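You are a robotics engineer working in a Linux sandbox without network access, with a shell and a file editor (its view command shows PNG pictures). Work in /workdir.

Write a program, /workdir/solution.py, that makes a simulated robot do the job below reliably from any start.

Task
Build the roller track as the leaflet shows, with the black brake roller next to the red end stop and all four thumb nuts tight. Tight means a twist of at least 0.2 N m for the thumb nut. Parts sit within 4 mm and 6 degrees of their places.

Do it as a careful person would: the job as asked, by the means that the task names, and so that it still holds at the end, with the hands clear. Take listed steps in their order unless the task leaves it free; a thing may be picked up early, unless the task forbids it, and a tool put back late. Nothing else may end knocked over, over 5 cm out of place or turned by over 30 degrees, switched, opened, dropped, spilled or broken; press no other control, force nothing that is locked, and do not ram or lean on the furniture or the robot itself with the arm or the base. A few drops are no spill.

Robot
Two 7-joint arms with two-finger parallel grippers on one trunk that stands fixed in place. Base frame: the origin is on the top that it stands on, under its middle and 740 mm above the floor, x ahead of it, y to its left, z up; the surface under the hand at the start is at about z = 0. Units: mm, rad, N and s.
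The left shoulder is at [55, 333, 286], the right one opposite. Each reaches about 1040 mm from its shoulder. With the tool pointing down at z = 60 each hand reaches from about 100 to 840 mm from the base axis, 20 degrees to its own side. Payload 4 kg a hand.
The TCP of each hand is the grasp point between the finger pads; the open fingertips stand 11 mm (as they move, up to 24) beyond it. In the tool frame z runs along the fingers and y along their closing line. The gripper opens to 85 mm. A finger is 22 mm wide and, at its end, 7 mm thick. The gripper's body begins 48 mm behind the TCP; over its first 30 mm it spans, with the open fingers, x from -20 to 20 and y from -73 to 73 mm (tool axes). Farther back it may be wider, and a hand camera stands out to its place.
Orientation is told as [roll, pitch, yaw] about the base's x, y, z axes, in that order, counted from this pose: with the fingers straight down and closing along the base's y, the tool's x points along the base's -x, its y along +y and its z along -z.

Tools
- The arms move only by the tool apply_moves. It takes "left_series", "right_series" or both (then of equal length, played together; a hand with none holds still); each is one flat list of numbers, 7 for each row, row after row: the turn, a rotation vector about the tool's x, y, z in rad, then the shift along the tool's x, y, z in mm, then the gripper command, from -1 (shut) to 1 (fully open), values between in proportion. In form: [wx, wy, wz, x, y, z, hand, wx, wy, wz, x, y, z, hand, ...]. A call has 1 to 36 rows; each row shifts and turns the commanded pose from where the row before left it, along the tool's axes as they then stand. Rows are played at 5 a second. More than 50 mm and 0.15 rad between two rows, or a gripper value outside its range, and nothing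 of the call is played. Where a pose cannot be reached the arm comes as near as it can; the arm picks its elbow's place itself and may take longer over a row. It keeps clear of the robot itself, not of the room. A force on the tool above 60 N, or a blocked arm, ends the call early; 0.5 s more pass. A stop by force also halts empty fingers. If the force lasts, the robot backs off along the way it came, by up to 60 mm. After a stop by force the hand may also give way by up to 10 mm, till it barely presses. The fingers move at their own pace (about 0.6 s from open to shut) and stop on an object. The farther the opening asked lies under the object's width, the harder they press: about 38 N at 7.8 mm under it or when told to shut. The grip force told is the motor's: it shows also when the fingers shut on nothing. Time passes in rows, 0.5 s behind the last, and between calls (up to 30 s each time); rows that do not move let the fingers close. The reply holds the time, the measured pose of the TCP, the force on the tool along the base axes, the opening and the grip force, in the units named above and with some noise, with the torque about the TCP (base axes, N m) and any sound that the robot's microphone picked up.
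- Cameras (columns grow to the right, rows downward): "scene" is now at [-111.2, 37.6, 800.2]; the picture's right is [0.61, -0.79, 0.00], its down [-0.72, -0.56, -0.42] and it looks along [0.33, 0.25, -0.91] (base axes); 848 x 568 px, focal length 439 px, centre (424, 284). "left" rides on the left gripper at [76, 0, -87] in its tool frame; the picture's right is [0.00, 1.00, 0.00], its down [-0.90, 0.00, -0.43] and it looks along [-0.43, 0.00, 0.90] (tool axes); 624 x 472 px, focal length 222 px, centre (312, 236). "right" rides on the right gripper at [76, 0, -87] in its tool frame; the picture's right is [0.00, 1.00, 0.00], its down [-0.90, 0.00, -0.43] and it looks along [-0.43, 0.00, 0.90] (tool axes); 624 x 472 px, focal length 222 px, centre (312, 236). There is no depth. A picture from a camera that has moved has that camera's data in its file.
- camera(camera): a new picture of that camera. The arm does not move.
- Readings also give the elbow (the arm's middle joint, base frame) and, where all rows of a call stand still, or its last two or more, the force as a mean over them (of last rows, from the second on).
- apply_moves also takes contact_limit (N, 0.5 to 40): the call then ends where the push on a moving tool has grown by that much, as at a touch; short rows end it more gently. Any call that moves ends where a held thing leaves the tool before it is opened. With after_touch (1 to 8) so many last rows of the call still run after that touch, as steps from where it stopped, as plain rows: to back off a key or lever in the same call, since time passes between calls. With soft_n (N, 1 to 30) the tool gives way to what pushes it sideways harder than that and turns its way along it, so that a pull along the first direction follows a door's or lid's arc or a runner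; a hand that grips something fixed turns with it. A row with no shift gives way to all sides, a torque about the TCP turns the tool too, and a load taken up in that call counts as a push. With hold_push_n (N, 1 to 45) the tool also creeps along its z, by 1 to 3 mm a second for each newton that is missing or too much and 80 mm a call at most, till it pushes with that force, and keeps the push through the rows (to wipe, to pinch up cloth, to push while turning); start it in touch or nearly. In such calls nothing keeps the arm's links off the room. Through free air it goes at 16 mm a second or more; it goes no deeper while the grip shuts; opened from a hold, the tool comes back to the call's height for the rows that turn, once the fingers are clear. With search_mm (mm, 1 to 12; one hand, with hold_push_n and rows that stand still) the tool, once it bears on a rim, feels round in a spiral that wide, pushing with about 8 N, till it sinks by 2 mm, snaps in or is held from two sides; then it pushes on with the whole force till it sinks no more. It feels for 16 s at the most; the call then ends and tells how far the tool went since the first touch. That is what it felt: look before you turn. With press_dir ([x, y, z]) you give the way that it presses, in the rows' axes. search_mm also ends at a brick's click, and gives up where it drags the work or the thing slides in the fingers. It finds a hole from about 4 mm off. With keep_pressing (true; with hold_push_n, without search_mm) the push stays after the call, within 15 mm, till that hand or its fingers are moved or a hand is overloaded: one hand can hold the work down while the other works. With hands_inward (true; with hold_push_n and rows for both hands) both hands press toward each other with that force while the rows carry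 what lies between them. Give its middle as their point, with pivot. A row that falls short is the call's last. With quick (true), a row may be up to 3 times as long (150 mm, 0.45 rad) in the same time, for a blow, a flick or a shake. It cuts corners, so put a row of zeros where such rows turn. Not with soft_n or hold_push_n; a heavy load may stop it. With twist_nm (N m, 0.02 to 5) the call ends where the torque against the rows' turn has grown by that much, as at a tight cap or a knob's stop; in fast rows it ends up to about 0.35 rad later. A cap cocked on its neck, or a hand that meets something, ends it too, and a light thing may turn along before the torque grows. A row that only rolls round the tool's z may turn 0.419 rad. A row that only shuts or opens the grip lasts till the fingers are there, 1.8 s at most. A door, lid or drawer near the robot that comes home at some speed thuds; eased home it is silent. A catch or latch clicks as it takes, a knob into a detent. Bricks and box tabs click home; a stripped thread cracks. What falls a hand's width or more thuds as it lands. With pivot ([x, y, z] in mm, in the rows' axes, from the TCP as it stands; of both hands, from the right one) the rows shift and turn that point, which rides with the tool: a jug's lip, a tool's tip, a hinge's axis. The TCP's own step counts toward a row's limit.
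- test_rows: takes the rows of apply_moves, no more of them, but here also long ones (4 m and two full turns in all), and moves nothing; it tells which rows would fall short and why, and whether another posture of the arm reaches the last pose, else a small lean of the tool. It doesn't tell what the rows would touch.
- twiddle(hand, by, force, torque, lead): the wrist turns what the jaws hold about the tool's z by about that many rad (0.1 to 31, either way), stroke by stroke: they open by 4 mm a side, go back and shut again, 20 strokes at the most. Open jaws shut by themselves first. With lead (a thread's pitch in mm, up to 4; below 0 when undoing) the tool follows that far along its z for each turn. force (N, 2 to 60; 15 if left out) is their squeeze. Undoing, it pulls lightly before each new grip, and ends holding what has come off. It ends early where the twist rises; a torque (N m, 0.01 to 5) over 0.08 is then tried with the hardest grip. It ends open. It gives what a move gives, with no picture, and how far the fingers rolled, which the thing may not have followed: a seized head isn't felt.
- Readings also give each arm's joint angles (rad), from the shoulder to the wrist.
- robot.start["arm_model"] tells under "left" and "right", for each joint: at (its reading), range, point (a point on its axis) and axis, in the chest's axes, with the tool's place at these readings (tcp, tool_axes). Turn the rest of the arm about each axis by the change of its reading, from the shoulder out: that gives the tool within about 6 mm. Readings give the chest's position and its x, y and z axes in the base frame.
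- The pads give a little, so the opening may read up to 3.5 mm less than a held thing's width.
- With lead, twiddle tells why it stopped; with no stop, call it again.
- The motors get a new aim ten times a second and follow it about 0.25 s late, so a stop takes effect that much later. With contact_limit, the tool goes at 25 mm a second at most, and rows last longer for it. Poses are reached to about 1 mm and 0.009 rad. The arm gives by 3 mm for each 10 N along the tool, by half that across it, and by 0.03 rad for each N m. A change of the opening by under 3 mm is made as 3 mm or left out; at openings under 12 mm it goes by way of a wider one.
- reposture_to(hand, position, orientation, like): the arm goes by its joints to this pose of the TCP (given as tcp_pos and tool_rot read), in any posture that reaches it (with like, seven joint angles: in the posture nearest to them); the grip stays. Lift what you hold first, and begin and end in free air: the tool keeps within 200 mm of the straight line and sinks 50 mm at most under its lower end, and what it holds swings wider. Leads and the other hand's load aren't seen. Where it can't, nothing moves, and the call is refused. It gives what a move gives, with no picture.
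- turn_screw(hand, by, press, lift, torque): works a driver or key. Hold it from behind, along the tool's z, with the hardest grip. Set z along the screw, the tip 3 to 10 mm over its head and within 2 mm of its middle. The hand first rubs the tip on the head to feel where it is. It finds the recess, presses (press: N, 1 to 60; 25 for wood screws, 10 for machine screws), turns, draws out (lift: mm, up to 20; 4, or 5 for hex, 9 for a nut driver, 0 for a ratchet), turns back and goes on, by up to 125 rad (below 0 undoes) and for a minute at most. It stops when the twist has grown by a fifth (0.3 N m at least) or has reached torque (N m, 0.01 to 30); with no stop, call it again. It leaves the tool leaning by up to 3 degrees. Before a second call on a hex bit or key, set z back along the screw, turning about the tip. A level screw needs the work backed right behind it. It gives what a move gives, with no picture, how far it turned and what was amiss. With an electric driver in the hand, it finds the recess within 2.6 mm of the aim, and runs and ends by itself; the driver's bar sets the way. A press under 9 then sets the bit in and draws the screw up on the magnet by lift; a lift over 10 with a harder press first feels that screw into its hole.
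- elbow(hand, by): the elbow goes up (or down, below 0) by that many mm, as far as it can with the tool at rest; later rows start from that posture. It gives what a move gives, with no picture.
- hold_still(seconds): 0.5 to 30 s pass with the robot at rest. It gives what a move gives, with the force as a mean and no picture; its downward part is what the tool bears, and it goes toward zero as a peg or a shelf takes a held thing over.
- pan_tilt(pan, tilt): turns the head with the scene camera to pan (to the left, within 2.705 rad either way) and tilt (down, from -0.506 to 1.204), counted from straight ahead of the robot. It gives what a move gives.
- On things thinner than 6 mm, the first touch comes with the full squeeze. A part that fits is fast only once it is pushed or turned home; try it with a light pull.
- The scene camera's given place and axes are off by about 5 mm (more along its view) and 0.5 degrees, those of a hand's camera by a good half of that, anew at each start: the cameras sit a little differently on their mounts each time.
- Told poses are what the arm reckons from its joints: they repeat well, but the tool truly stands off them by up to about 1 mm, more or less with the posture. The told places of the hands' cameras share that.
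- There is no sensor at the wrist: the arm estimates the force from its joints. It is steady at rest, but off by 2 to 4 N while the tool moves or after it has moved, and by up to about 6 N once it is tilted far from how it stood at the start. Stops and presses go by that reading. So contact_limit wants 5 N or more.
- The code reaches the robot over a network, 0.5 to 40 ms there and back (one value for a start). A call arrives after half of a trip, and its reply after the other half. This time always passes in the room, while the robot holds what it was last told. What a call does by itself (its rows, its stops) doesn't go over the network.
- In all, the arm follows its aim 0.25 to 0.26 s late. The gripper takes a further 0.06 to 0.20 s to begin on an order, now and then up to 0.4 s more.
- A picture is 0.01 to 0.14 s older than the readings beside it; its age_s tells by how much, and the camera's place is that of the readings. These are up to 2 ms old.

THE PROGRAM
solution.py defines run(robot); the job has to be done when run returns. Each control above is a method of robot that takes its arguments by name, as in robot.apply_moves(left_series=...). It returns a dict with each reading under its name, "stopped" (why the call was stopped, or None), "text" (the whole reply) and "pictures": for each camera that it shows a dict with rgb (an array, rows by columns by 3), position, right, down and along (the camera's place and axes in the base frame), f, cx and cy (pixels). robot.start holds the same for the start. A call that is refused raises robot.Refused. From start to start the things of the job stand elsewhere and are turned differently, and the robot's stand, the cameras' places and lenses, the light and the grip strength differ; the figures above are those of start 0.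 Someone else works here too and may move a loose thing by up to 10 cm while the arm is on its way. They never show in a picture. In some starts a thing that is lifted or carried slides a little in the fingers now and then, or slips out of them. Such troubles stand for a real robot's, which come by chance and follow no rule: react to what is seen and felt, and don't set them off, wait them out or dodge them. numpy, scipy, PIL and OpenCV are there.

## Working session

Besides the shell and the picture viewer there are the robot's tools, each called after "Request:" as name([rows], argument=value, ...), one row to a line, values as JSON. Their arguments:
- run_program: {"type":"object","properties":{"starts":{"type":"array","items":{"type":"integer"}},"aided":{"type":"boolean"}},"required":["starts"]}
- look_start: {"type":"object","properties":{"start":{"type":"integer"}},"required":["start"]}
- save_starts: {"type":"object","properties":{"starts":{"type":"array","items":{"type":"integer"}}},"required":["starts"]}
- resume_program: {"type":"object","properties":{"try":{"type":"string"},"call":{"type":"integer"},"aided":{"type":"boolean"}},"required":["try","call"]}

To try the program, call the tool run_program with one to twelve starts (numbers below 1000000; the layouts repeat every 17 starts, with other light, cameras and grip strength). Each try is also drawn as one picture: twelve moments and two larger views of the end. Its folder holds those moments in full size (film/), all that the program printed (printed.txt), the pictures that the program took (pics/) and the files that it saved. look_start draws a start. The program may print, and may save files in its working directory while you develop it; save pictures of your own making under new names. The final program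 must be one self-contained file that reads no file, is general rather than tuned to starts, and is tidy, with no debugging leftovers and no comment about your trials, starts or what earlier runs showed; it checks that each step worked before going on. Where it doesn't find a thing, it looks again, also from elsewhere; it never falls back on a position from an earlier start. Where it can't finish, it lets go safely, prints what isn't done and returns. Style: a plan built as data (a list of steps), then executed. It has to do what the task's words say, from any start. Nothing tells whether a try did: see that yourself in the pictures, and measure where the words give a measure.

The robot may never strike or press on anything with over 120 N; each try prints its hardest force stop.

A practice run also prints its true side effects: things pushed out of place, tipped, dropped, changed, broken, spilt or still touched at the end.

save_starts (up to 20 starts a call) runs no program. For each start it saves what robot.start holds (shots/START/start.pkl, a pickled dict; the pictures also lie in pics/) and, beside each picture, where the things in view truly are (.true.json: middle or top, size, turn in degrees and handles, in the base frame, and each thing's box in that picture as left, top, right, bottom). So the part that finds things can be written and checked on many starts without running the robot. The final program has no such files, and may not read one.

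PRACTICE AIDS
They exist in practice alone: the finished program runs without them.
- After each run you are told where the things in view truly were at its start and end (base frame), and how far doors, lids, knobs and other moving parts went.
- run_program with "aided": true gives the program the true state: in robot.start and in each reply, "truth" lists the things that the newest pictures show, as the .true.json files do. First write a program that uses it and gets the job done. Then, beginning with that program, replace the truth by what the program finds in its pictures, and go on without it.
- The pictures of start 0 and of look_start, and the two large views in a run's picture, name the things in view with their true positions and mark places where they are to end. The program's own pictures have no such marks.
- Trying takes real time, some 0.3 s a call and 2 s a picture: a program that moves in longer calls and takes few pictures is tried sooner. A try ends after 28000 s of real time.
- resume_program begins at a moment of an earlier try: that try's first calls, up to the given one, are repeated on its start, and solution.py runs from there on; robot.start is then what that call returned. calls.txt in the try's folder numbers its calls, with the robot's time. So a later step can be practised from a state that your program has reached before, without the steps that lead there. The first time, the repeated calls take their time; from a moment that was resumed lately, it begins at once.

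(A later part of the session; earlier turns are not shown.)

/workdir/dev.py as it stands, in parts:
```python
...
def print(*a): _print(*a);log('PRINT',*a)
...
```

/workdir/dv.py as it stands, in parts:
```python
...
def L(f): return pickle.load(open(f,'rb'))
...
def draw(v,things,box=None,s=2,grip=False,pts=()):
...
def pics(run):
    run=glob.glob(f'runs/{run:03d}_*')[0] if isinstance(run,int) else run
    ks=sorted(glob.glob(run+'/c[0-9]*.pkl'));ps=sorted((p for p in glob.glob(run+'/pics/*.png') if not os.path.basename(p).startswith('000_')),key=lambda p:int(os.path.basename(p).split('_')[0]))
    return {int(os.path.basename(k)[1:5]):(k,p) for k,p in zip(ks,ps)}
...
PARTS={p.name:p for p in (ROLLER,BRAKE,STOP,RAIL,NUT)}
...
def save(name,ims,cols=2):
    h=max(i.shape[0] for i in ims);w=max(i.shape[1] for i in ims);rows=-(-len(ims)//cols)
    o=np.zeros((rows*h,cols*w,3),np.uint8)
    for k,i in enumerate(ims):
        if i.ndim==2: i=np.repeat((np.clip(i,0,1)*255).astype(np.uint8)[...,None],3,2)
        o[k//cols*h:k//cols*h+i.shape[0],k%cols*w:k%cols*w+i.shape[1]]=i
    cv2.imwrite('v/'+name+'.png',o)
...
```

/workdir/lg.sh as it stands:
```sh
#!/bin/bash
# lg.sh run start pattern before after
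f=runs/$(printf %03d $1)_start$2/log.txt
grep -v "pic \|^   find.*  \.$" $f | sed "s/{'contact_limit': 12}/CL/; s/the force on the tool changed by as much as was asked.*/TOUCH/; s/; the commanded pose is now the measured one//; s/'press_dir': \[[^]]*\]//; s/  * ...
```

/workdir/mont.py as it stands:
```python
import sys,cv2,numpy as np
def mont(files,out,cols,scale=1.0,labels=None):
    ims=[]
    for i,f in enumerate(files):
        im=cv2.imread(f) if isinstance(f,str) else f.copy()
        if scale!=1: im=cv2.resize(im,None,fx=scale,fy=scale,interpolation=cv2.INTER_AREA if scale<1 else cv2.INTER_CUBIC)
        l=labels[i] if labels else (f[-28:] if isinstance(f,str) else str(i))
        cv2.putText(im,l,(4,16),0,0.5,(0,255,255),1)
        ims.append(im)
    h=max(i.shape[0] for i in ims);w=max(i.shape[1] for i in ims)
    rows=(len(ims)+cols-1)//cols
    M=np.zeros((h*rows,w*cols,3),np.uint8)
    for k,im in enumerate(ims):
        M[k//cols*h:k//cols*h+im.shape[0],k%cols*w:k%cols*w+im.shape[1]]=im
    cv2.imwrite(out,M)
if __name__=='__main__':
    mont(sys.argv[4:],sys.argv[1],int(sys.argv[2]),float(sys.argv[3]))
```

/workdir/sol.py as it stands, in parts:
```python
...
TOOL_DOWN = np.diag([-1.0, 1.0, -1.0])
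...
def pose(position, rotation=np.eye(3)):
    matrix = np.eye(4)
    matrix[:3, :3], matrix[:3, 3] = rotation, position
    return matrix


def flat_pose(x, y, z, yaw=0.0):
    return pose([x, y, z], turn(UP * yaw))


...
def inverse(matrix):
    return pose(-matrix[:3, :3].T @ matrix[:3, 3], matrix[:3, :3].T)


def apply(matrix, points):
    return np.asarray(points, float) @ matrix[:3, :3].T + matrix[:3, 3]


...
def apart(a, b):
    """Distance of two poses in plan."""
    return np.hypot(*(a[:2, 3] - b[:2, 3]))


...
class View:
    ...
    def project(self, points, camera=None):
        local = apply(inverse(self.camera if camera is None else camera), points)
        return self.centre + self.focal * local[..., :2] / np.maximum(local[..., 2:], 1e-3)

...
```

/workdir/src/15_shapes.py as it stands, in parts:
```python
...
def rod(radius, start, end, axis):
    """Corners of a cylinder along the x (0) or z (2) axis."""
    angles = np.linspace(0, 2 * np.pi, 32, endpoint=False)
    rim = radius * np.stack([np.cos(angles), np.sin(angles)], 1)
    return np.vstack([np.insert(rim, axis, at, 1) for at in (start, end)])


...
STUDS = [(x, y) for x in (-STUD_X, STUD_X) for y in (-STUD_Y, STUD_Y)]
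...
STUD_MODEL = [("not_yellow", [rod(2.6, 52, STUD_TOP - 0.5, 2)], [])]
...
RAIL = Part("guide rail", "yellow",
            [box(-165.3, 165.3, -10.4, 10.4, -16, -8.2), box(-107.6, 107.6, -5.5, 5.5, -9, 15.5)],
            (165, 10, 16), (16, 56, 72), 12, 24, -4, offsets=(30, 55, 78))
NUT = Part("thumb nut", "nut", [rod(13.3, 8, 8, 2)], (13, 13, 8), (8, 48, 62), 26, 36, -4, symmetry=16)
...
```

```bash
cd /workdir && for s in 0 3 5 9; do echo "--- $s"; W=150 ./lg.sh 13 $s "PRINT fit track" 6 0 | cut -c1-150; done; echo ==== 7; W=190 ./lg.sh 13 7 "== 10" 0 24
```

```text
--- 0
 [66 l 12 t=101.5] [211.9 746.8 112. ] w 33.5 0.1 F [0.5 0.8 0.2] Tz 0.08 q [-1.4 0.7 -0.5 0.3] 
 find track roller 0.75 [207.9 746.3 19. 27.3 -0. ] err [-0.1 -0.7 -3. ] -0.7 .
 choose left -0.91 [ 207.9 746.3 19. -152.7 0. ] lean -0.2 off -4 relay False
 [69 l 2 t=103.0] [211.5 747.6 73. ] w 33.5 0.0 F [0.5 0.7 0.3] Tz 0.23 q [-1.4 0.8 -0.5 0.2] 
 [70 l 8 t=105.2] CL [211.1 748.4 49.6] w 33.5 0.0 F [0.2 0.1 1.9] Tz 0.1 q [-1.4 0.8 -0.4 0.2] stopped in row 8 (left hand): TOUCH
 [71 l 3 t=106.3] CL [211.3 748.4 49.1] w 33.5 0.1 F [-1.1 0.3 2.1] Tz 0.1 q [-1.4 0.8 -0.4 0.2] stopped in row 3 (left hand): TOUCH
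PRINT fit track roller 4: the fingers came down on something
--- 3
 [52 l 9 t=77.4] [410.9 429.5 110.1] w 33.2 0.1 F [-0.3 -2.5 -0.8] Tz -0.08 q [-0.9 0.6 -0.9 -0.3] 
 find track roller 0.82 [410.7 426.9 20.3 174.6 -0. ] err [-0.3 -0.1 -1.7] -0.4; 0.74 [414.7 470.2 19.8 174.7 -0. ] err [-0.3 0.2 -2.2] -0.3 .
 choose left -1.73 [410.7 426.9 20.3 174.6 -0. ] lean -0.0 off 0 relay False
 [55 l 2 t=79.0] [411.2 426.2 70.8] w 33.2 0.2 F [-1.3 -2.4 1.6] Tz -0.18 q [-0.8 0.7 -0.8 -0.4] 
 [56 l 7 t=80.9] CL [411.2 426.8 48.9] w 33.2 0.2 F [-1.6 -2. 1.3] Tz -0.19 q [-0.8 0.7 -0.7 -0.4] stopped in row 7 (left hand): TOUCH
 [57 l 3 t=82.0] CL [411.2 426.9 48.5] w 33.2 0.0 F [-1.3 -1.5 0.3] Tz -0.22 q [-0.8 0.7 -0.7 -0.4] stopped in row 3 (left hand): TOUCH
PRINT fit track roller 3: the fingers came down on something
--- 5
 [50 l 10 t=75.3] [164.1 791.2 110.6] w 33.5 0.0 F [-2. -0.5 -1.1] Tz -0.08 q [-1.7 0.9 -0.9 0.1] 
 find track roller 0.78 [169.3 776. 19.9 36.8 -0. ] err [ 0.3 -0. -2.1] -0.2; 0.75 [142.6 810.8 18.4 36.6 -0. ] err [-0.4 -0.2 -3.6] -0.4 .
 choose left -0.89 [ 169.3 776. 19.9 -143.2 0. ] lean -0.2 off -4 relay False
 [53 l 2 t=77.4] [172.4 778.3 71.4] w 33.5 0.1 F [-1. -0.5 -0.7] Tz -0.05 q [-1.7 0.9 -0.8 0. ] 
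 [54 l 7 t=79.5] CL [172.8 780.2 48.8] w 33.5 0.1 F [-0.8 -1.2 1.1] Tz -0.02 q [-1.7 1. -0.8 -0. ] stopped in row 7 (left hand): TOUCH
 [55 l 3 t=80.7] CL [172.5 780.1 48.6] w 33.5 0.1 F [-1.6 -0.6 2.1] Tz -0.12 q [-1.7 1. -0.8 -0. ] stopped in row 3 (left hand): TOUCH
PRINT fit track roller 3: the fingers came down on something
--- 9
 [68 l 11 t=105.6] [184.6 423.9 108.6] w 33.7 0.0 F [ 2.7 -0.6 -0.2] Tz -0.1 q [-0.7 0.4 -0.2 0. ] 
 find track roller 0.79 [190.2 419.6 21.4 18.2 -0. ] err [ 0.2 -0.4 -0.6] 0.2 .
 choose left -0.24 [ 190.2 419.6 21.4 -161.8 0. ] lean -0.4 off -7 relay False
 [71 l 2 t=106.7] [196.5 421.1 73.3] w 33.7 0.1 F [ 1.7 -0.4 -0.3] Tz 0.07 q [-0.6 0.5 -0.2 -0.1] 
 [72 l 7 t=108.6] CL [196.5 421.4 50.6] w 33.7 0.0 F [ 1.2 0. -0.3] Tz 0.06 q [-0.6 0.6 -0.2 -0.1] stopped in row 6 (left hand): TOUCH
 [73 l 3 t=109.6] CL [196.5 421.7 49.8] w 33.7 0.0 F [ 1.7 -0.1 0.2] Tz -0.05 q [-0.6 0.6 -0.2 -0.1] stopped in row 3 (left hand): TOUCH
PRINT fit track roller 4: the fingers came down on something
==== 7
== 10 fit thumb nut 1 call 160 t=194.9 cpu=17
 find thumb nut 0.84 [ 128.6 -149. 8.2 0. -0. ] err [-0.4 0. 0.2]; 0.69 [ 130.7 -248.6 8.1 -0.4 -0. ] err [-1.3 0.4 0.1]; 0.53 [ 293.8 -201. 8. 0.1 0. ] err [-0.2 0. 0. ] .
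 choose left -0.89 [ 128.6 -149. 8.2 112.5 -0. ] lean -0.4 off -7 relay False
 [162 l 8 t=197.5] [ 130.6 -153.9 103.4] w 36.1 0.1 F [-0.4 -2.7 -0.8] Tz -0.05 q [ 1.2 0.9 -0.3 -0.3] 
 find thumb nut 0.81 [ 131.4 -248.8 8.4 -0.2 -0. ] err [-0.6 0.2 0.4]; 0.83 [ 129.3 -149.5 8.1 0. -0. ] err [ 0.3 -0.5 0.1] .
 choose left -1.02 [ 129.3 -149.5 8.1 135. 0. ] lean -0.4 off -7 relay False
 [165 l 4 t=198.9] [ 133.9 -153.7 104.1] w 36.1 0.1 F [ 1.1 -1.4 0.2] Tz 0.06 q [ 1.2 0.9 -0.3 -0.6] 
 find thumb nut 0.80 [ 131.8 -248.7 8.3 0.6 -0. ] err [-0.2 0.3 0.3]; 0.83 [ 129.6 -149.5 8.1 0.3 -0. ] err [ 0.6 -0.5 0.1] .
 choose left -1.04 [ 129.6 -149.5 8.1 135.3 0. ] lean -0.4 off -7 relay False
 [168 l 2 t=199.9] [ 133.3 -153.5 48.3] w 36.1 0.0 F [ 0.3 -1. 1.5] Tz -0.06 q [ 1.2 1. -0.3 -0.6] 
 [169 l 4 t=201.3] CL [ 133.7 -152.9 30.3] w 36.1 0.0 F [-0.4 -1.2 1.8] Tz -0.16 q [ 1.2 1. -0.3 -0.6] 
 [170 l 1 t=202.4] [ 133.7 -153. 30.5] w 26.9 41.5 F [-0.4 -1.1 2.6] Tz -0.16 q [ 1.2 1. -0.3 -0.6] 
 measure_load [ 4. 0.2 22. 0.5 403.4 -0.1] change [-2.1 0.3 3.4] err [ 0.1 -0.5 0.7]
 [172 l 23 t=207.6] [220.8 325. 112.7] w 26.9 42.3 F [ 0.4 -0.8 -1. ] Tz -0.18 q [ 0. 0.4 0. -0. ] 
 measure_load [ -1.7 0.1 28.7 0.2 336.9 -0.1] change [ 7.9 -4. -66.6] err [-7. 0. -3.1]
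 seat_in [0. 0. 0. 0. 0. 0.]
 [174 l 2 t=208.9] [248.7 324.2 99.2] w 26.9 41.5 F [ 0.6 -1.7 -0.9] Tz 0.1 q [ 0. 0.4 0. -0. ] 
 [175 l 3 t=210.0] [248.5 323. 101.1] w 26.9 41.8 F [ 0.1 -1.6 -1.9] Tz -0.04 q [ 0. 0.4 0. -0. ] 
 [176 l 3 t=211.2] CL [249. 323. 92.2] w 26.9 41.8 F [-0.6 -1.5 0.4] Tz -0.07 q [ 0. 0.4 0. -0. ] stopped in row 3 (left hand): TOUCH
 [177 l 4 t=212.6] {'hold_push_n': 8, } [248.9 322.9 92.2] w 26.9 42.2 F [ 0.4 -0.8 6.5] Tz -0.09 q [ 0. 0.4 0. -0. ] 
 [178 l 4 t=219.5] {'hold_push_n': 8, , 'search_mm': 4} [252.6 323.9 85.2] w 26.9 41.6 F [ 1.3 -1.1 0.3] Tz 0.02 q [0. 0.4 0. 0. ] the left tool went since the first touch: [3.9, 0.6, -7.0] 
 [179 l 1 t=220.4] [252.6 323.9 85.1] w 35.6 0.0 F [ 1.1 -1.2 -0.7] Tz 0.02 q [0. 0.4 0. 0. ] 
 [180 l 2 t=221.4] [252.8 324. 120. ] w 35.6 0.0 F [ 0.7 -2. -0.9] Tz -0.18 q [0. 0.3 0. 0. ] 
 seated fit thumb nut 1 NONE err [-92.8 2.2 45.9]
PRINT fit thumb nut 1: the thumb nut is not in its seat
```

```bash
cd /workdir && echo ==== 12; W=170 ./lg.sh 13 12 "== 15" 0 32; for s in 0 1 2 3 4 5 8 9 12; do echo -n "$s: "; grep -h "stroke\|== .*tighten" runs/013_start$s/log.txt | awk '/==/{printf "\n    "} /stroke/{printf "%s:%s ",$2,$4}' | awk '{n=split($0,a," "); s=""; for(i=(n>6?n-5:1);i<=n;i++) s=s" "a[i]; if(n) printf "(%d)%s |",n,s}'; echo; done
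```

```text
==== 12
== 15 tighten thumb nut 3 call 273 t=474.5 cpu=22
 seated tighten thumb nut 3 [-1.3 1.4 0.7 0. 0. 0.6] err [1.7 0.6 0.9]
 [274 l 1 t=475.4] [246.2 368.5 102.6] w 36.3 0.0 F [-0.1 1. -1. ] Tz 0.29 q [-0.4 0.5 -0.4 -0.1] 
 [275 l 5 t=476.9] CL [246.1 368.2 79. ] w 36.3 0.0 F [-0.5 -0.1 0.3] Tz 0.26 q [-0.4 0.5 -0.4 -0.2] 
 [276 l 32 t=484.6] [240.9 360.6 78.5] w 25.3 26.7 F [-3.8 -3.4 0.5] Tz 0.21 q [-0.1 0.5 -0.5 -0. ] 
 [277 l 1 t=486.1] [241. 360.5 78.5] w 36.3 0.0 F [0.3 0.3 0.3] Tz 0.12 q [-0.1 0.5 -0.5 -0. ] 
 stroke 2.6 twist 0.09
 [278 l 36 t=495.4] [243.6 364.1 80.5] w 26.4 26.4 F [ 0.5 0. -2.5] Tz 0.18 q [-0.2 0.5 -0.4 -0.1] 
 [279 l 4 t=496.8] [240.5 361.3 80.6] w 26.4 26.7 F [-2.5 -2.9 -3. ] Tz 0.16 q [-0.1 0.5 -0.5 0. ] 
 [280 l 1 t=499.1] [240.6 361.1 79.5] w 36.3 0.0 F [-0.5 -0.3 1. ] Tz 0.14 q [-0. 0.5 -0.5 -0. ] 
 stroke 2.6 twist 0.02
 [281 l 36 t=508.2] [243.5 364.2 82.1] w 26.8 27.2 F [ 1.5 -0.2 -3.3] Tz 0.06 q [-0.2 0.5 -0.4 -0.1] 
 [282 l 4 t=509.5] [240.4 361.1 82.3] w 26.8 26.7 F [ 2. -1.8 -2.7] Tz 0.11 q [-0.1 0.5 -0.5 0. ] 
 [283 l 1 t=511.6] [240.4 361.3 81. ] w 36.1 0.2 F [1.1 1.1 0.5] Tz 0.12 q [-0.1 0.5 -0.5 0. ] 
 stroke 2.6 twist -0.01
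 [284 l 36 t=520.1] [243.4 363.9 84.2] w 25.5 27.1 F [ 4.5 1.1 -0.1] Tz 0.15 q [-0.2 0.5 -0.4 -0.1] 
 [285 l 4 t=521.4] [240.5 361.3 84. ] w 25.5 26.8 F [3.1 1.3 0.6] Tz 0.11 q [-0. 0.5 -0.5 0. ] 
 [286 l 1 t=522.3] [239.8 361.9 84.4] w 35.6 0.0 F [0.3 0.9 0.8] Tz 0.15 q [-0.1 0.5 -0.5 0. ] 
 stroke 2.6 twist -0.04
 [287 l 36 t=531.0] [243.5 364. 85.3] w 26.0 26.8 F [4.6 1.4 0.3] Tz 0.18 q [-0.2 0.5 -0.4 -0.1] 
 [288 l 4 t=532.3] [240.3 361.1 85.3] w 26.0 26.5 F [ 5.3 1. -0.1] Tz 0.18 q [-0.1 0.5 -0.5 0. ] 
 [289 l 1 t=533.2] [239. 361. 86.] w 36.1 0.0 F [ 2. 1.1 -0.8] Tz 0.14 q [-0.1 0.5 -0.5 0. ] 
 stroke 2.6 twist 0.04
 [290 l 36 t=542.0] [243.6 364. 87.2] w 26.8 26.7 F [4.4 1.8 0. ] Tz 0.12 q [-0.2 0.5 -0.4 -0.1] 
 [291 l 4 t=543.3] [240.5 360.8 87.2] w 26.8 27.2 F [4.4 0.5 0.6] Tz 0.1 q [-0.1 0.5 -0.5 0. ] 
 [292 l 1 t=544.2] [238.3 361.4 88.1] w 35.6 0.2 F [1.5 0.5 0.2] Tz 0.01 q [-0.1 0.5 -0.5 0. ] 
 stroke 2.6 twist 0.09
 [293 l 36 t=552.7] [244. 363.1 93.5] w 0.0 17.2 F [ 5.1 -0.8 12.6] Tz 0.14 q [-0.2 0.5 -0.4 -0. ] 
 [294 l 4 t=554.0] [240.2 359.9 93.4] w 0.0 17.6 F [ 5.4 0.8 12.3] Tz -0.01 q [-0.1 0.4 -0.5 0. ] 
 [295 l 1 t=555.6] [240. 359.8 93.4] w 36.1 0.1 F [-0.3 0.5 0.2] Tz 0.02 q [-0.1 0.4 -0.5 0. ] 
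PRINT tighten thumb nut 3: the fingers did not get the nut
 [296 l 1 t=556.5] [240. 359.8 93.4] w 42.9 0.0 F [-0.3 0.4 0.2] Tz 0.03 q [-0.1 0.4 -0.5 0. ] 
 [297 l 2 t=557.5] [237.8 360.4 124.5] w 42.9 0.1 F [0.7 0.4 0.2] Tz -0.01 q [-0.1 0.3 -0.6 0.2] 
0: 
1: (33) 0.6:0.10 0.6:-0.01 0.6:-0.07 0.6:0.06 0.6:0.09 0.6:0.13 |(12) 4.8:-0.07 4.8:0.07 1.0:0.03 0.6:0.05 0.6:0.11 0.6:0.32 |(11) 4.8:-0.04 4.8:0.01 4.2:0.06 0.9:0.19 0.6:0.15 0.6:0.45 |(24) 0.9:-0.01 0.9:-0.07 0.9:0.13 0.9:-0.06 0.9:-0.05 0.9:0.28 |
2: (17) 2.8:-0.08 1.9:0.13 2.7:0.22 0.6:0.28 0.6:0.26 0.6:0.32 |(11) 4.8:-0.02 4.8:0.09 4.1:-0.04 0.9:0.27 0.6:0.11 0.6:0.34 |(9) 4.8:0.04 4.8:0.20 4.8:0.08 4.8:0.04 4.1:0.07 0.6:0.31 |(14) 0.9:0.02 0.9:0.17 0.6:0.28 0.6:-0.06 0.6:0.19 0.6:0.30 |
3: (10) 4.8:-0.16 4.8:-0.01 4.8:-0.05 4.1:0.09 0.6:0.26 0.6:0.78 |(10) 4.8:-0.06 4.8:0.16 4.8:0.01 4.1:-0.01 0.6:0.13 0.6:0.39 |(11) 4.8:0.12 4.8:0.03 4.8:-0.03 0.9:-0.09 0.9:0.73 0.6:0.43 |(11) 4.8:0.06 4.8:0.03 4.8:0.01 1.6:0.00 0.9:0.36 0.6:0.70 |
4: (11) 4.8:0.11 4.8:0.02 4.1:0.03 0.9:0.26 0.6:0.29 0.6:0.46 |(22) 0.6:0.19 0.6:0.26 0.6:0.09 0.6:0.07 0.6:0.18 0.6:0.30 |(10) 4.8:-0.07 4.8:0.05 4.8:-0.02 4.1:-0.06 0.6:0.03 0.6:0.32 |(9) 4.8:0.04 4.8:0.12 4.8:0.20 4.8:-0.12 4.1:0.05 0.6:0.43 |
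5: (11) 4.8:0.18 4.8:0.05 4.8:-0.05 1.2:0.08 0.6:0.08 0.6:0.38 |(12) 4.8:0.07 4.1:0.12 0.9:0.48 0.6:-0.13 0.6:0.10 0.6:0.29 |(15) 2.9:0.12 2.9:-0.05 2.9:-0.10 2.9:0.11 0.9:0.17 0.6:0.36 |(11) 4.8:0.04 4.8:-0.10 4.1:-0.08 0.9:0.25 0.6:0.07 0.6:0.33 |
8: (15) 2.8:-0.03 1.7:0.09 2.8:0.03 2.8:0.60 2.2:0.59 0.6:0.20 |(10) 4.8:-0.01 4.8:0.05 4.8:-0.02 4.1:0.04 0.9:0.38 0.6:0.29 |(11) 4.8:0.02 4.8:-0.01 4.1:0.06 0.9:0.61 0.6:0.05 0.6:0.27 |(9) 4.8:0.00 4.8:0.08 4.8:0.01 4.8:0.02 4.1:0.17 0.6:0.40 |
9: (16) 0.9:-0.02 0.9:0.05 0.9:0.00 0.9:0.34 0.6:0.11 0.6:0.19 |(22) 0.6:0.06 0.6:0.01 0.6:0.05 0.6:0.03 0.6:0.04 0.6:0.30 |(18) 0.6:0.08 0.6:0.21 0.6:0.20 0.6:0.07 0.6:0.18 0.6:0.30 |(14) 0.6:0.02 0.6:0.29 0.6:-0.07 0.6:0.13 0.6:0.15 0.6:0.41 |
12: (19) 0.6:0.24 0.6:0.22 0.6:-0.01 0.6:0.10 0.6:0.28 0.6:0.45 |(10) 4.8:0.02 4.8:0.02 4.8:0.04 4.1:0.10 0.9:0.19 0.6:0.33 |(13) 2.6:0.00 2.6:-0.02 2.6:0.01 2.6:0.02 2.2:0.07 2.6:0.27 |
```

```bash
cd /workdir && cat > a4.py <<'E'
from dv import *
import sys
def pairs(runs):
  for run in runs:
    P=pics(run);prev=None
    for n in P:
        c=L(P[n][0])
        if c['cam']=='scene' or not c['truth']: continue
        h=c['cam'];st=c['st']
        T=pose(st[h+'_tcp_pos'],Rotation.from_euler('xyz',st[h+'_tool_rot']).as_matrix()@TOOL_DOWN)
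        if st[h+'_finger_force']<8 or st[h+'_width']<5: prev=None;continue
        x=min((x for x in c['truth'] if x['name'] in PARTS),key=lambda x:np.linalg.norm(x['centre']-T[:3,3]-T[:3,2]*20)-(50 if x['name']==RAIL.name and st[h+'_width']<14 else 0))
        loc=apply(inverse(T),x['centre'])
        if prev is not None and c['load']: yield run,prev[0],n,PARTS[x['name']],prev[1],loc
        prev=(n,loc)
if __name__=='__main__':
  k=0
  for run,a,b,part,l0,l1 in pairs(sorted(glob.glob('runs/01[23]_*'))):
    k+=1
    if np.abs(l1-l0).max()>1.5: print(run,a,b,part.name,l0,l1-l0)
  print(k)
E
python3 a4.py; python3 ev.py 13
```

```text
runs/013_start0 26 28 track roller [ 0.21 -0.06 15.2 ] [-0.06  0.72  1.52]
runs/013_start0 56 58 track roller [ 0.51  0.11 16.44] [-0.05 -0.52  2.58]
runs/013_start1 168 170 guide rail [-30.16  -0.4   20.66] [0.16 0.35 1.84]
runs/013_start3 169 179 guide rail [-56.67   0.45  22.93] [ 0.23  0.09 -3.46]
runs/013_start3 179 186 guide rail [-56.44   0.54  19.47] [ 0.27 -0.07 -4.18]
runs/013_start3 186 196 guide rail [-56.17   0.47  15.29] [ 0.66  0.18 -3.28]
runs/013_start3 405 407 thumb nut [ 1.77 -0.96 22.4 ] [0.35 1.58 0.18]
runs/013_start4 43 45 track roller [ 1.56  0.95 14.8 ] [-0.82 -0.84  1.6 ]
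runs/013_start8 181 191 guide rail [-28.15   0.19  20.86] [-0.63  0.81  1.56]
runs/013_start8 191 201 guide rail [-28.78   1.    22.43] [ 1.26 -0.24  8.56]
runs/013_start9 136 146 guide rail [11.2   0.07 22.  ] [-0.68 -0.33 -1.96]
135
('brake roller', 'held') 11 mean [-0.4 -0.  -0.2 12.8 -0.1] sd [ 1.2  0.6  0.6 47.6  2.8] max [  2.5   1.2   1.6 156.7   5. ] share 0.4 0.62 fill 0.74
('brake roller', 'lying') 20 mean [-0.6 -0.1 -0.4 -0.  -1.6] sd [0.6 0.5 0.6 0.1 6.6] max [ 1.9  0.9  2.2  0.3 12.3] share 0.49 0.75 fill 0.79
('brake roller', 'seated') 14 mean [  0.   -0.1  -0.4 -21.    0.5] sd [ 0.6  0.5  0.8 15.2  3.1] max [ 1.1  0.9  1.8 61.6  6.3] share 0.69 0.74 fill 0.83
('end stop', 'held') 9 mean [-0.1 -0.2 -0.1 -5.   2.7] sd [0.6 0.5 0.4 7.7 1.4] max [ 1.1  0.7  0.6 18.5  4.7] share 0.89 0.91 fill 0.91
('end stop', 'lying') 29 mean [ 0.5 -0.2 -0.3 -0.  -1.2] sd [0.8 0.7 1.1 0.  5.8] max [ 3.1  1.9  5.4  0.1 14.3] share 0.07 0.8 fill 0.84
('end stop', 'seated') 11 mean [ 0.4 -0.2 -0.8 -0.1  1. ] sd [ 0.6  0.6  0.8 10.3  3.6] max [ 1.6  1.3  2.7 20.7  8.8] share 0.49 0.83 fill 0.82
('guide rail', 'held') 26 mean [-0.  -0.2  0.1 11.9  1. ] sd [ 1.2  0.5  1.8 51.9  4.7] max [  2.2   1.9   5.6 153.6   9.8] share 0.77 0.91 fill 0.93
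('guide rail', 'lying') 49 mean [-0.4 -0.2  1.1  0.   3.1] sd [1.1 0.6 0.9 0.1 5.7] max [ 2.6  1.7  2.4  0.1 11.8] share 0.84 0.93 fill 0.89
('guide rail', 'seated') 21 mean [ 0.4 -0.2  1.3 -2.6  1.1] sd [ 0.9  0.6  1.1 10.9  3.4] max [ 2.2  1.4  3.8 27.1  8.8] share 0.81 0.9 fill 0.86
('thumb nut', 'held') 35 mean [ -1.1  -0.1   1.2 -10.   -0.3] sd [ 2.2  0.4  1.9 48.2  2.6] max [  9.3   1.2   8.  191.6   5.6] share 0.28 0.6 fill 0.82
('thumb nut', 'lying') 82 mean [-0.6 -0.   1.4  0.  -0.2] sd [0.7 0.5 0.9 0.  3.1] max [2.1 1.5 5.1 0.  7.9] share 0.47 0.74 fill 0.65
('thumb nut', 'seated') 88 mean [-0.8 -0.1  1.3  0.   0.2] sd [0.5 0.4 0.7 0.  2.9] max [2.3 1.1 3.2 0.  8.8] share 0.55 0.72 fill 0.81
('track roller', 'held') 49 mean [ -0.5   0.2  -0.4 -16.1   1.7] sd [ 1.   1.1  0.6 18.5  3.5] max [ 3.5  3.6  2.3 73.6  9.3] share 0.45 0.69 fill 0.63
('track roller', 'lying') 113 mean [-0.4  0.1 -0.7  0.  -1.5] sd [0.9 1.  0.8 0.1 5.7] max [ 3.8  4.1  3.5  0.2 13. ] share 0.53 0.76 fill 0.62
('track roller', 'seated') 67 mean [ -0.2   0.7  -1.6 -11.2   2.4] sd [1.4 1.8 0.9 7.  4. ] max [ 4.   4.4  4.7 22.   9.9] share 0.66 0.81 fill 0.81
```

```bash
cd /workdir && W=170 ./lg.sh 13 8 "== 9" 0 22 | tail -17; echo; W=170 ./lg.sh 13 9 "== 8" 0 26 | tail -21
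```

```text
 choose right -1.58 [ 240.2 51.4 16.4 -177.6 0. ] lean -0.0 off -30 relay False
 [166 r 2 t=212.4] [268.7 52.4 68.3] w 24.0 0.2 F [-1.7 0.9 1.4] Tz 0.01 q [ 1.4 0.7 0.5 -0.6] 
 [167 r 7 t=214.3] CL [269. 52.5 36.9] w 24.0 0.0 F [1.7 0.5 2.4] Tz 0.16 q [ 1.4 0.7 0.5 -0.5] 
 [168 r 1 t=215.4] [268.9 52.4 37. ] w 12.0 44.0 F [1.6 0.2 2.6] Tz 0.14 q [ 1.4 0.7 0.5 -0.5] 
 measure_load [-30. 0. 19.5 -0. -4.6 0.8] change [-0. 1. -4.6] err [-2. 0. 1.4] 0.4
 [170 r 18 t=219.6] [257.6 300.5 121.1] w 12.0 44.0 F [-1.3 0.8 -1. ] Tz 0.07 q [1.3 1. 0.2 0.4] 
 measure_load [-30. 0.1 19.4 -0.1 -13.6 0.6] change [-0. 0.1 -9. ] err [-0.3 -1.4 1.6] -0.1
 seat_in [ 0.1 -0.1 -0.3 0. 0. 0.4]
 [172 r 2 t=221.4] [234.3 299.4 101.6] w 12.0 43.5 F [-0.9 0.9 0.3] Tz -0.03 q [1.4 1. 0.2 0.4] 
 [173 r 3 t=222.5] [235.8 300.8 102.3] w 12.0 43.3 F [-0.4 0.2 -0.6] Tz -0.02 q [1.4 1. 0.2 0.4] 
 [174 r 3 t=223.6] [236.3 300.4 102.8] w 12.0 44.1 F [-2.5 -0.6 1.3] Tz -0.07 q [1.4 1. 0.2 0.4] 
 [175 r 3 t=224.7] [235.1 299.9 101.6] w 12.0 43.7 F [-0.6 -0.1 2.4] Tz 0.01 q [1.4 1. 0.2 0.4] 
 [176 r 3 t=225.8] [235.9 300.2 102.9] w 12.0 44.2 F [-2.2 0.5 3.4] Tz 0.06 q [1.4 1. 0.2 0.4] 
 [177 r 6 t=227.1] CL [236. 300.9 101.3] w 12.0 43.4 F [-0.2 0.7 3.6] Tz -0.1 q [1.4 1. 0.2 0.4] stopped in row 4 (right hand): TOUCH
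 [178 r 4 t=228.4] {'hold_push_n': 8, } [236. 300.8 101.2] w 12.0 43.7 F [ 0.4 -0.8 8.5] Tz -0.11 q [1.4 1. 0.2 0.4] 
 [179 r 4 t=232.8] {'hold_push_n': 8, , 'search_mm': 4} [237. 297.5 83.7] w 12.0 44.0 F [-0.2 -1.2 2.7] Tz -0.13 q [1.4 1. 0.2 0.4] the right tool went since the first to
 [180 r 6 t=234.5] [259.8 300.9 121.2] w 12.0 43.7 F [-0.7 1.4 -1.1] Tz 0.01 q [1.3 1. 0.2 0.4] 

 [131 l 2 t=174.6] [ 328.2 -197.6 68.6] w 24.4 0.1 F [ 0.4 -1. -0.1] Tz 0.0 q [ 1. 0.9 -0.2 -1.3] 
 [132 l 7 t=176.5] CL [ 328.3 -197.8 37.9] w 24.4 0.0 F [ 0.4 -0.4 0.6] Tz -0.08 q [ 1. 1. -0.3 -1.3] 
 [133 l 1 t=177.4] [ 328.4 -197.7 37.9] w 12.1 23.2 F [ 0.4 -0.3 0.4] Tz 0.0 q [ 1. 1. -0.3 -1.3] 
 measure_load [-30. 0.1 19.9 -0.1 -1. 1.2] change [ 0. 0.6 -1. ] err [-41.6 -0.9 1.9] 0.1
 [135 l 18 t=181.6] [349. 40.2 123. ] w 12.1 23.4 F [ 0.8 -1. -2.4] Tz -0.03 q [ 0.3 0.6 -0.7 0.3] 
 measure_load [-30. 0.2 19.9 -0.2 -8.6 0.8] change [-0. -0. -7.6] err [-0.5 41.2 2.1] 0.5
 seat_in [ 1.2 -0.2 0.5 0. 0. -0.1]
 [137 l 2 t=182.6] [373. 39.4 104. ] w 12.1 23.0 F [ 0.3 -0.5 -0.9] Tz -0.12 q [ 0.3 0.7 -0.7 0.3] 
 [138 l 3 t=183.7] [373.2 39.4 103.9] w 12.1 22.5 F [ 1.5 -1.1 -2.1] Tz -0.06 q [ 0.3 0.7 -0.7 0.3] 
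 [139 l 3 t=184.8] [373.1 39.9 103.8] w 12.1 22.7 F [ 0.8 -0.6 -1. ] Tz 0.04 q [ 0.3 0.7 -0.7 0.3] 
 [140 l 3 t=186.0] [373.1 39.2 103.4] w 12.1 22.6 F [ 0.4 -0.7 -1.3] Tz 0.03 q [ 0.3 0.7 -0.7 0.3] 
 [141 l 3 t=187.1] [373.3 39.5 104. ] w 12.1 23.4 F [-0.8 -1.1 -0.6] Tz -0.03 q [ 0.3 0.7 -0.7 0.3] 
 [142 l 6 t=188.7] CL [373.3 39.4 89.7] w 12.1 22.3 F [-0.3 -0.3 0.9] Tz -0.15 q [ 0.3 0.7 -0.7 0.3] stopped in row 5 (left hand): TOUCH
 [143 l 4 t=190.0] {'hold_push_n': 8, } [373.5 39.3 89.7] w 12.1 22.7 F [-1.4 0.9 8. ] Tz 0.0 q [ 0.3 0.7 -0.7 0.3] 
 [144 l 4 t=206.8] {'hold_push_n': 8, , 'search_mm': 4} [374.1 42. 88.8] w 12.1 22.8 F [-1.8 0.1 4.4] Tz -0.1 q [ 0.3 0.7 -0.7 0.3] the left tool went since the first tou
 [145 l 5 t=208.3] [349.7 40.6 120. ] w 12.1 23.1 F [ 1.3 -0.2 0.1] Tz -0.06 q [ 0.3 0.6 -0.7 0.3] 
 measure_load [-29.9 0.3 20.2 -0.2 52.7 1.3] change [-0.1 -0.2 61.3] err [-0.8 40.5 -0.3] 0.4
 seat_in [ 0.3 -0.5 0.5 0. 0. -0.4]
 [147 l 2 t=209.3] [373.1 39.5 99.2] w 12.1 22.9 F [-0.1 -0.3 -0.5] Tz 0.03 q [ 0.3 0.7 -0.7 0.3] 
 [148 l 3 t=210.4] [373.2 38.7 102.6] w 12.1 22.6 F [1.2 0.3 0.5] Tz -0.1 q [ 0.3 0.7 -0.7 0.3] 
 [149 l 3 t=211.6] [373.2 39.9 101.8] w 12.1 23.2 F [ 0.8 -0.6 -0.2] Tz 0.04 q [ 0.3 0.7 -0.7 0.3] 
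```

```bash
cd /workdir && cat > a5.py <<'E'
from a4 import *
ims=[]
for run,a,b,part,l0,l1 in pairs([RUN(13,s) for s in (7,2,8,9,3)]):
    if part is NUT and len(ims)<12:
        for n in (a,b):
            v=RV(run,n);T=min(TP(v,NUT),key=lambda T:apart(T,v.tool))
            f=v.c['frame'];th=[(NUT.solids+[rod(5.5,8,8,2)],T)]+[(STUD_MODEL[0][1],f@flat_pose(*s,0)) for s in STUDS]
            c=v.project(T[:3,3]).astype(int)
            im=draw(v,th,(c[0]-45,c[1]-95,c[0]+45,c[1]+40),s=4);im=np.clip((im/255.)**.7*255,0,255).astype(np.uint8);cv2.putText(im,f'{run[-2:]} {n}',(5,20),0,.7,(255,255,255),2);ims.append(im)
save('a',ims,6)
E
python3 a5.py
```

```text
(no output)
```

View /workdir/v/a.png

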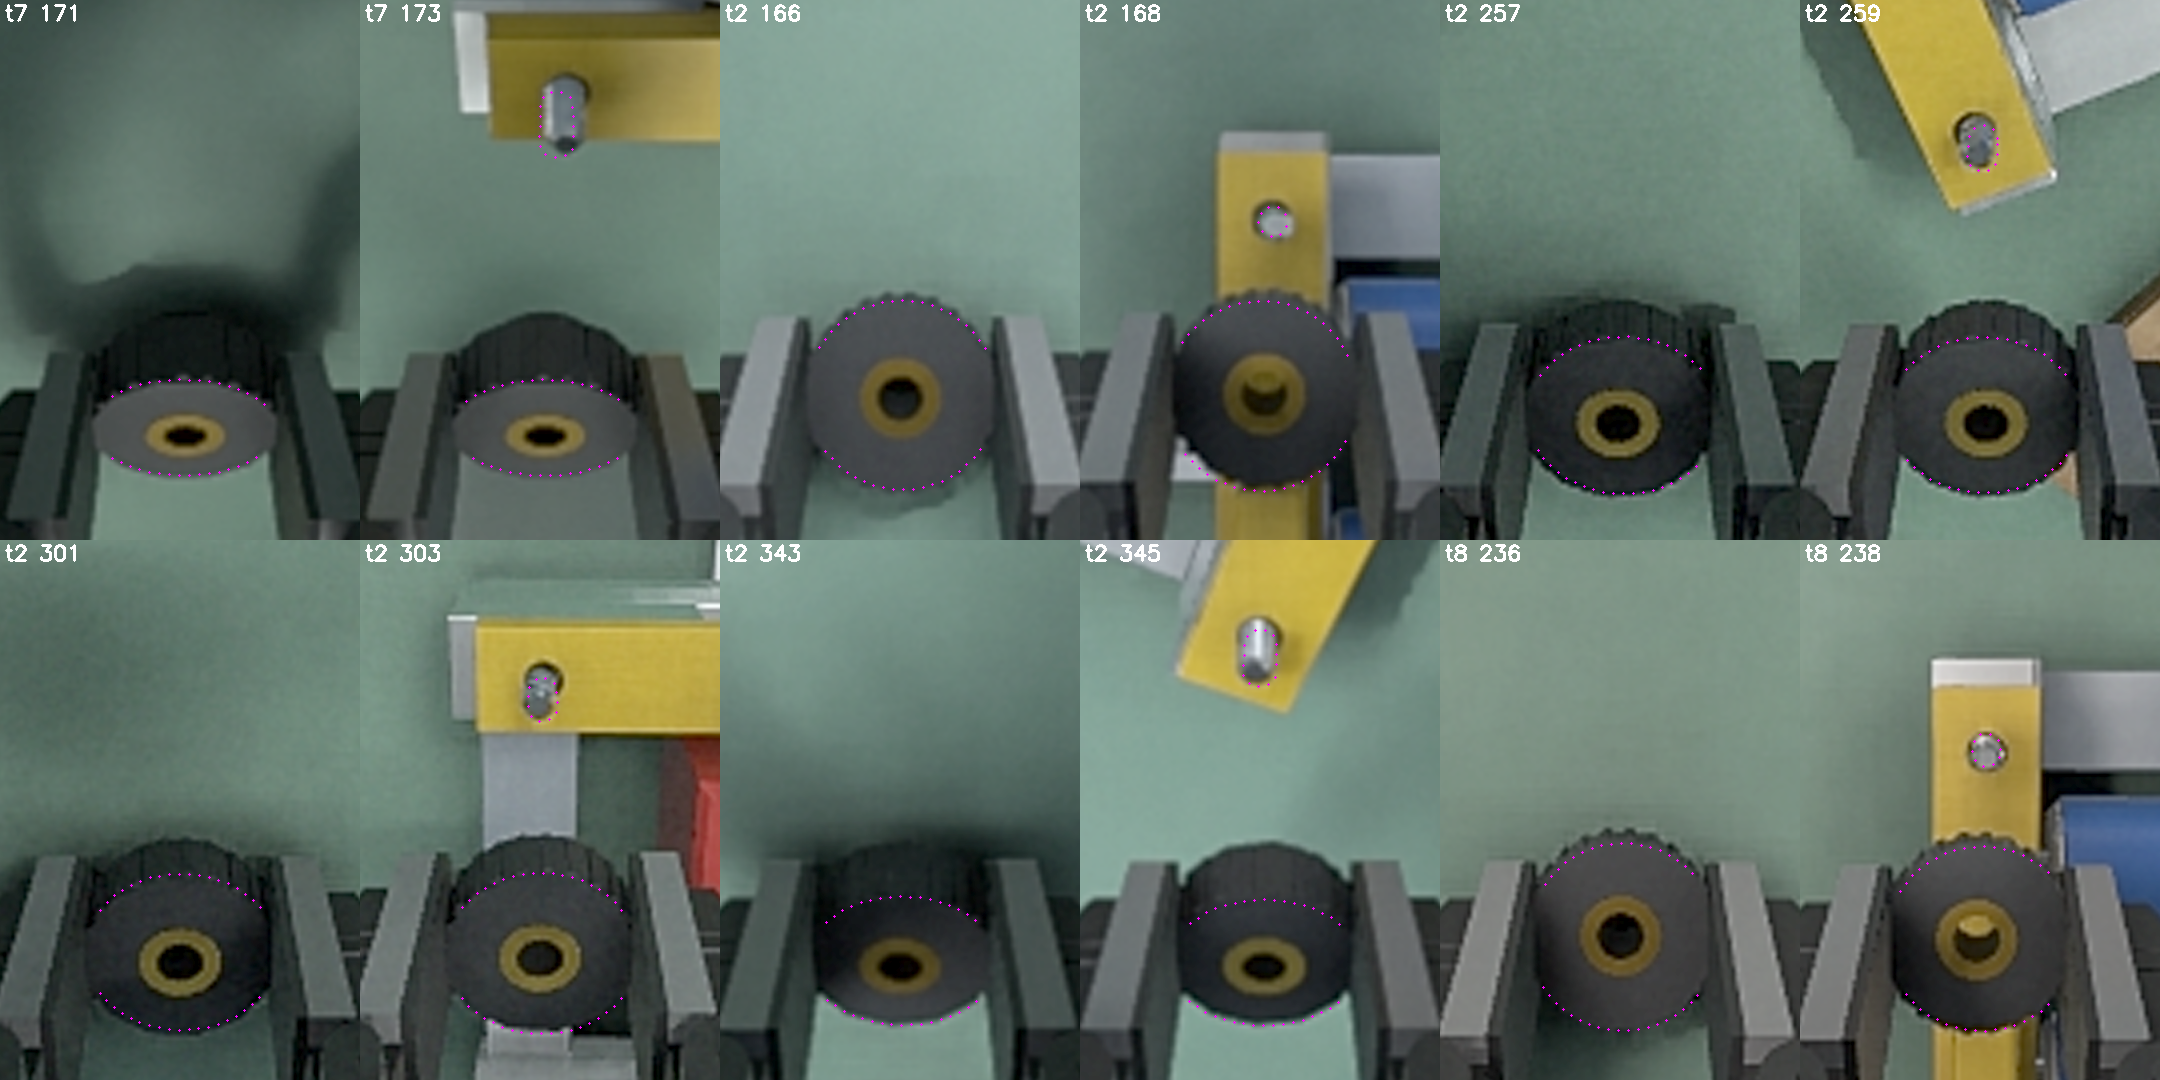

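```bash
cd /workdir && W=260 ./lg.sh 13 14 "== 5" 0 22; grep -h "^   test" runs/013_*/log.txt | sed 's/[0-9]\+/N/g' | cut -c1-200 | sort | uniq -c | sort -rn | head -12; W=230 ./lg.sh 13 5 "PRINT fit thumb nut 3" 4 1
```

```text
== 5 fit track roller 4 call 76 t=106.2 cpu=11
 find track roller 0.76 [115.1 222.9 18.2 12.2 0. ] err [-0.9 0.9 -3.8] 0.2 .
 test right hand would fall short: row 4, 5, 6, 7 (row 4: the arm would meet the other arm; short by 80.0 mm and 0.105 rad; another posture of the arm reaches the last pose)
 test right hand would fall short: row 4, 5, 6, 7 (row 4: the arm would meet the other arm; short by 15.0 mm and 0.017 rad; another posture of the arm reaches the last pose)
 test right hand would fall short: row 6, 7, 8, 9 (row 6: the arm would meet the other arm; short by 6.0 mm and 0.035 rad; another posture of the arm reaches the last pose)
 test right hand would fall short: row 4, 5, 6, 7 (row 4: the arm would meet the other arm; short by 80.0 mm and 0.105 rad; another posture of the arm reaches the last pose)
 test right hand would fall short: row 4, 5, 6, 7, 8, 9 (row 4: the arm would meet the other arm; short by 15.0 mm and 0.017 rad; another posture of the arm reaches the last pose)
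 test right hand would fall short: row 4, 5, 6, 7, 8, 9, 10, 11, 12 (row 4: the arm would meet the other arm; short by 80.0 mm and 0.105 rad; another posture of the arm reaches the last pose)
 test right hand would fall short: row 6, 7, 8, 9, 10, 11, 12 (row 6: the arm would meet the other arm; short by 6.0 mm and 0.035 rad; another posture of the arm reaches the last pose)
 test right hand would fall short: row 6, 7, 8, 9, 10, 11 (row 6: the arm would meet the other arm; short by 6.0 mm and 0.035 rad; another posture of the arm reaches the last pose)
 test right hand would fall short: row 4, 5, 6, 7, 8, 9, 10, 11, 12, 13, 14 (row 4: the arm would meet the other arm; short by 15.0 mm and 0.017 rad; no clear posture reaches the last pose from here; it does with the tool turned by [0.14, 0.227, 0.035] rad abo
 test right hand would fall short: row 6, 7, 8, 9, 10, 11, 12, 13, 14, 15 (row 6: the arm would meet the other arm; short by 35.0 mm and 0.175 rad; another posture of the arm reaches the last pose)
 test right hand would fall short: row 4, 5, 6, 7 (row 4: the arm would meet the other arm; short by 80.0 mm and 0.105 rad; another posture of the arm reaches the last pose)
 test right hand would fall short: row 4, 5, 6, 7, 8, 9, 10, 11, 12 (row 4: the arm would meet the other arm; short by 80.0 mm and 0.105 rad; another posture of the arm reaches the last pose)
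 test right hand would fall short: row 6, 7, 8, 9, 10, 11, 12, 13, 14, 15, 16, 17, 18, 19 (row 6: the arm would meet the other arm; short by 6.0 mm and 0.035 rad; another posture of the arm reaches the last pose)
 test right hand would fall short: row 6, 7, 8, 9, 10, 11 (row 6: the arm would meet the other arm; short by 35.0 mm and 0.175 rad; another posture of the arm reaches the last pose)
 test right hand would fall short: row 4, 5, 6, 7, 8, 9, 10, 11, 12, 13, 14 (row 4: the arm would meet the other arm; short by 15.0 mm and 0.017 rad; another posture of the arm reaches the last pose)
 choose none
 find track roller 0.71 [115.4 223. 18.1 12.2 0. ] err [-0.6 1. -3.9] 0.2 .
 test right hand would fall short: row 4, 5, 6, 7 (row 4: the arm would meet the other arm; short by 80.0 mm and 0.105 rad; another posture of the arm reaches the last pose)
 test right hand would fall short: row 4, 5, 6, 7 (row 4: the arm would meet the other arm; short by 16.0 mm and 0.017 rad; another posture of the arm reaches the last pose)
 test right hand would fall short: row 6, 7, 8, 9 (row 6: the arm would meet the other arm; short by 6.0 mm and 0.035 rad; another posture of the arm reaches the last pose)
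 test right hand would fall short: row 4, 5, 6, 7, 8, 9 (row 4: the arm would meet the other arm; short by 80.0 mm and 0.105 rad; another posture of the arm reaches the last pose)
     49    test right hand would fall short: row N, N, N, N, N, N, N, N (row N: the arm would meet the other arm; short by N.N mm and N.N rad; another posture of the arm reaches the last pose)
     28    test right hand would fall short: row N, N, N, N, N, N, N, N, N (row N: the arm would meet the other arm; short by N.N mm and N.N rad; another posture of the arm reaches the last pose)
     18    test right hand would fall short: row N, N, N, N, N, N (row N: the arm would meet the other arm; short by N.N mm and N.N rad; another posture of the arm reaches the last pose)
     17    test right hand would fall short: row N, N, N, N, N, N, N (row N: the arm would meet the other arm; short by N.N mm and N.N rad; another posture of the arm reaches the last pose)
     15    test right hand would fall short: row N, N, N, N, N, N, N, N, N, N, N, N (row N: the arm would meet the other arm; short by N.N mm and N.N rad; another posture of the arm reaches the last pose)
     14    test right hand would fall short: row N, N, N, N, N, N, N, N, N, N (row N: the arm would meet the other arm; short by N.N mm and N.N rad; another posture of the arm reaches the last pose)
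     12    test right hand would fall short: row N, N, N, N (row N: the arm would meet the other arm; short by N.N mm and N.N rad; another posture of the arm reaches the last pose)
      7    test right hand would fall short: row N, N, N, N, N, N, N, N, N, N, N, N, N, N (row N: the arm would meet the other arm; short by N.N mm and N.N rad; no clear posture reaches the last pose from her
      7    test right hand would fall short: row N, N, N, N, N, N, N, N, N, N, N, N, N (row N: the arm would meet the other arm; short by N.N mm and N.N rad; no clear posture reaches the last pose from here; 
      4    test right hand would fall short: row N, N, N, N, N, N, N, N, N, N, N, N, N (row N: the arm would meet the other arm; short by N.N mm and N.N rad; another posture of the arm reaches the last pose)
      4    test right hand would fall short: row N, N, N, N, N, N, N, N, N, N, N (row N: the arm would meet the other arm; short by N.N mm and N.N rad; no clear posture reaches the last pose from here; it doe
      4    test right hand would fall short: row N, N, N, N, N, N, N, N, N, N, N (row N: the arm would meet the other arm; short by N.N mm and N.N rad; another posture of the arm reaches the last pose)
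 [272 r 5 t=487.8] CL [168. 86.1 27.8] w 35.9 0.0 F [-3.3 0.9 0.7] Tz 0.07 q [ 1.7 0.8 0.6 -1.5] 
 [273 r 1 t=488.9] [168. 86. 27.9] w 27.3 26.7 F [-3.3 1. 0.7] Tz 0.08 q [ 1.7 0.8 0.6 -1.5] 
 measure_load [ -5.3 -0. 24.6 -0.1 -111.6 0. ] change [ 5.3 -4.6 -111.6] err [-3.6 3.9 -4.7]
 [275 r 11 t=492.1] [167.6 273.9 116.6] w 27.3 26.7 F [-2.7 -0.8 0.1] Tz -0.12 q [ 1.7 1. 0.7 -1.9] right hand out of reach, approached as far as the arm can: row 10 (row 10: the arm would meet the robot's body; short by 7.0 mm an
PRINT fit thumb nut 3: out of reach
 [276 r 3 t=493.3] [153.4 186.3 119.2] w 27.3 27.0 F [-2.3 1.1 -0.1] Tz 0.04 q [ 1.8 0.8 0.7 -1.8] 
```

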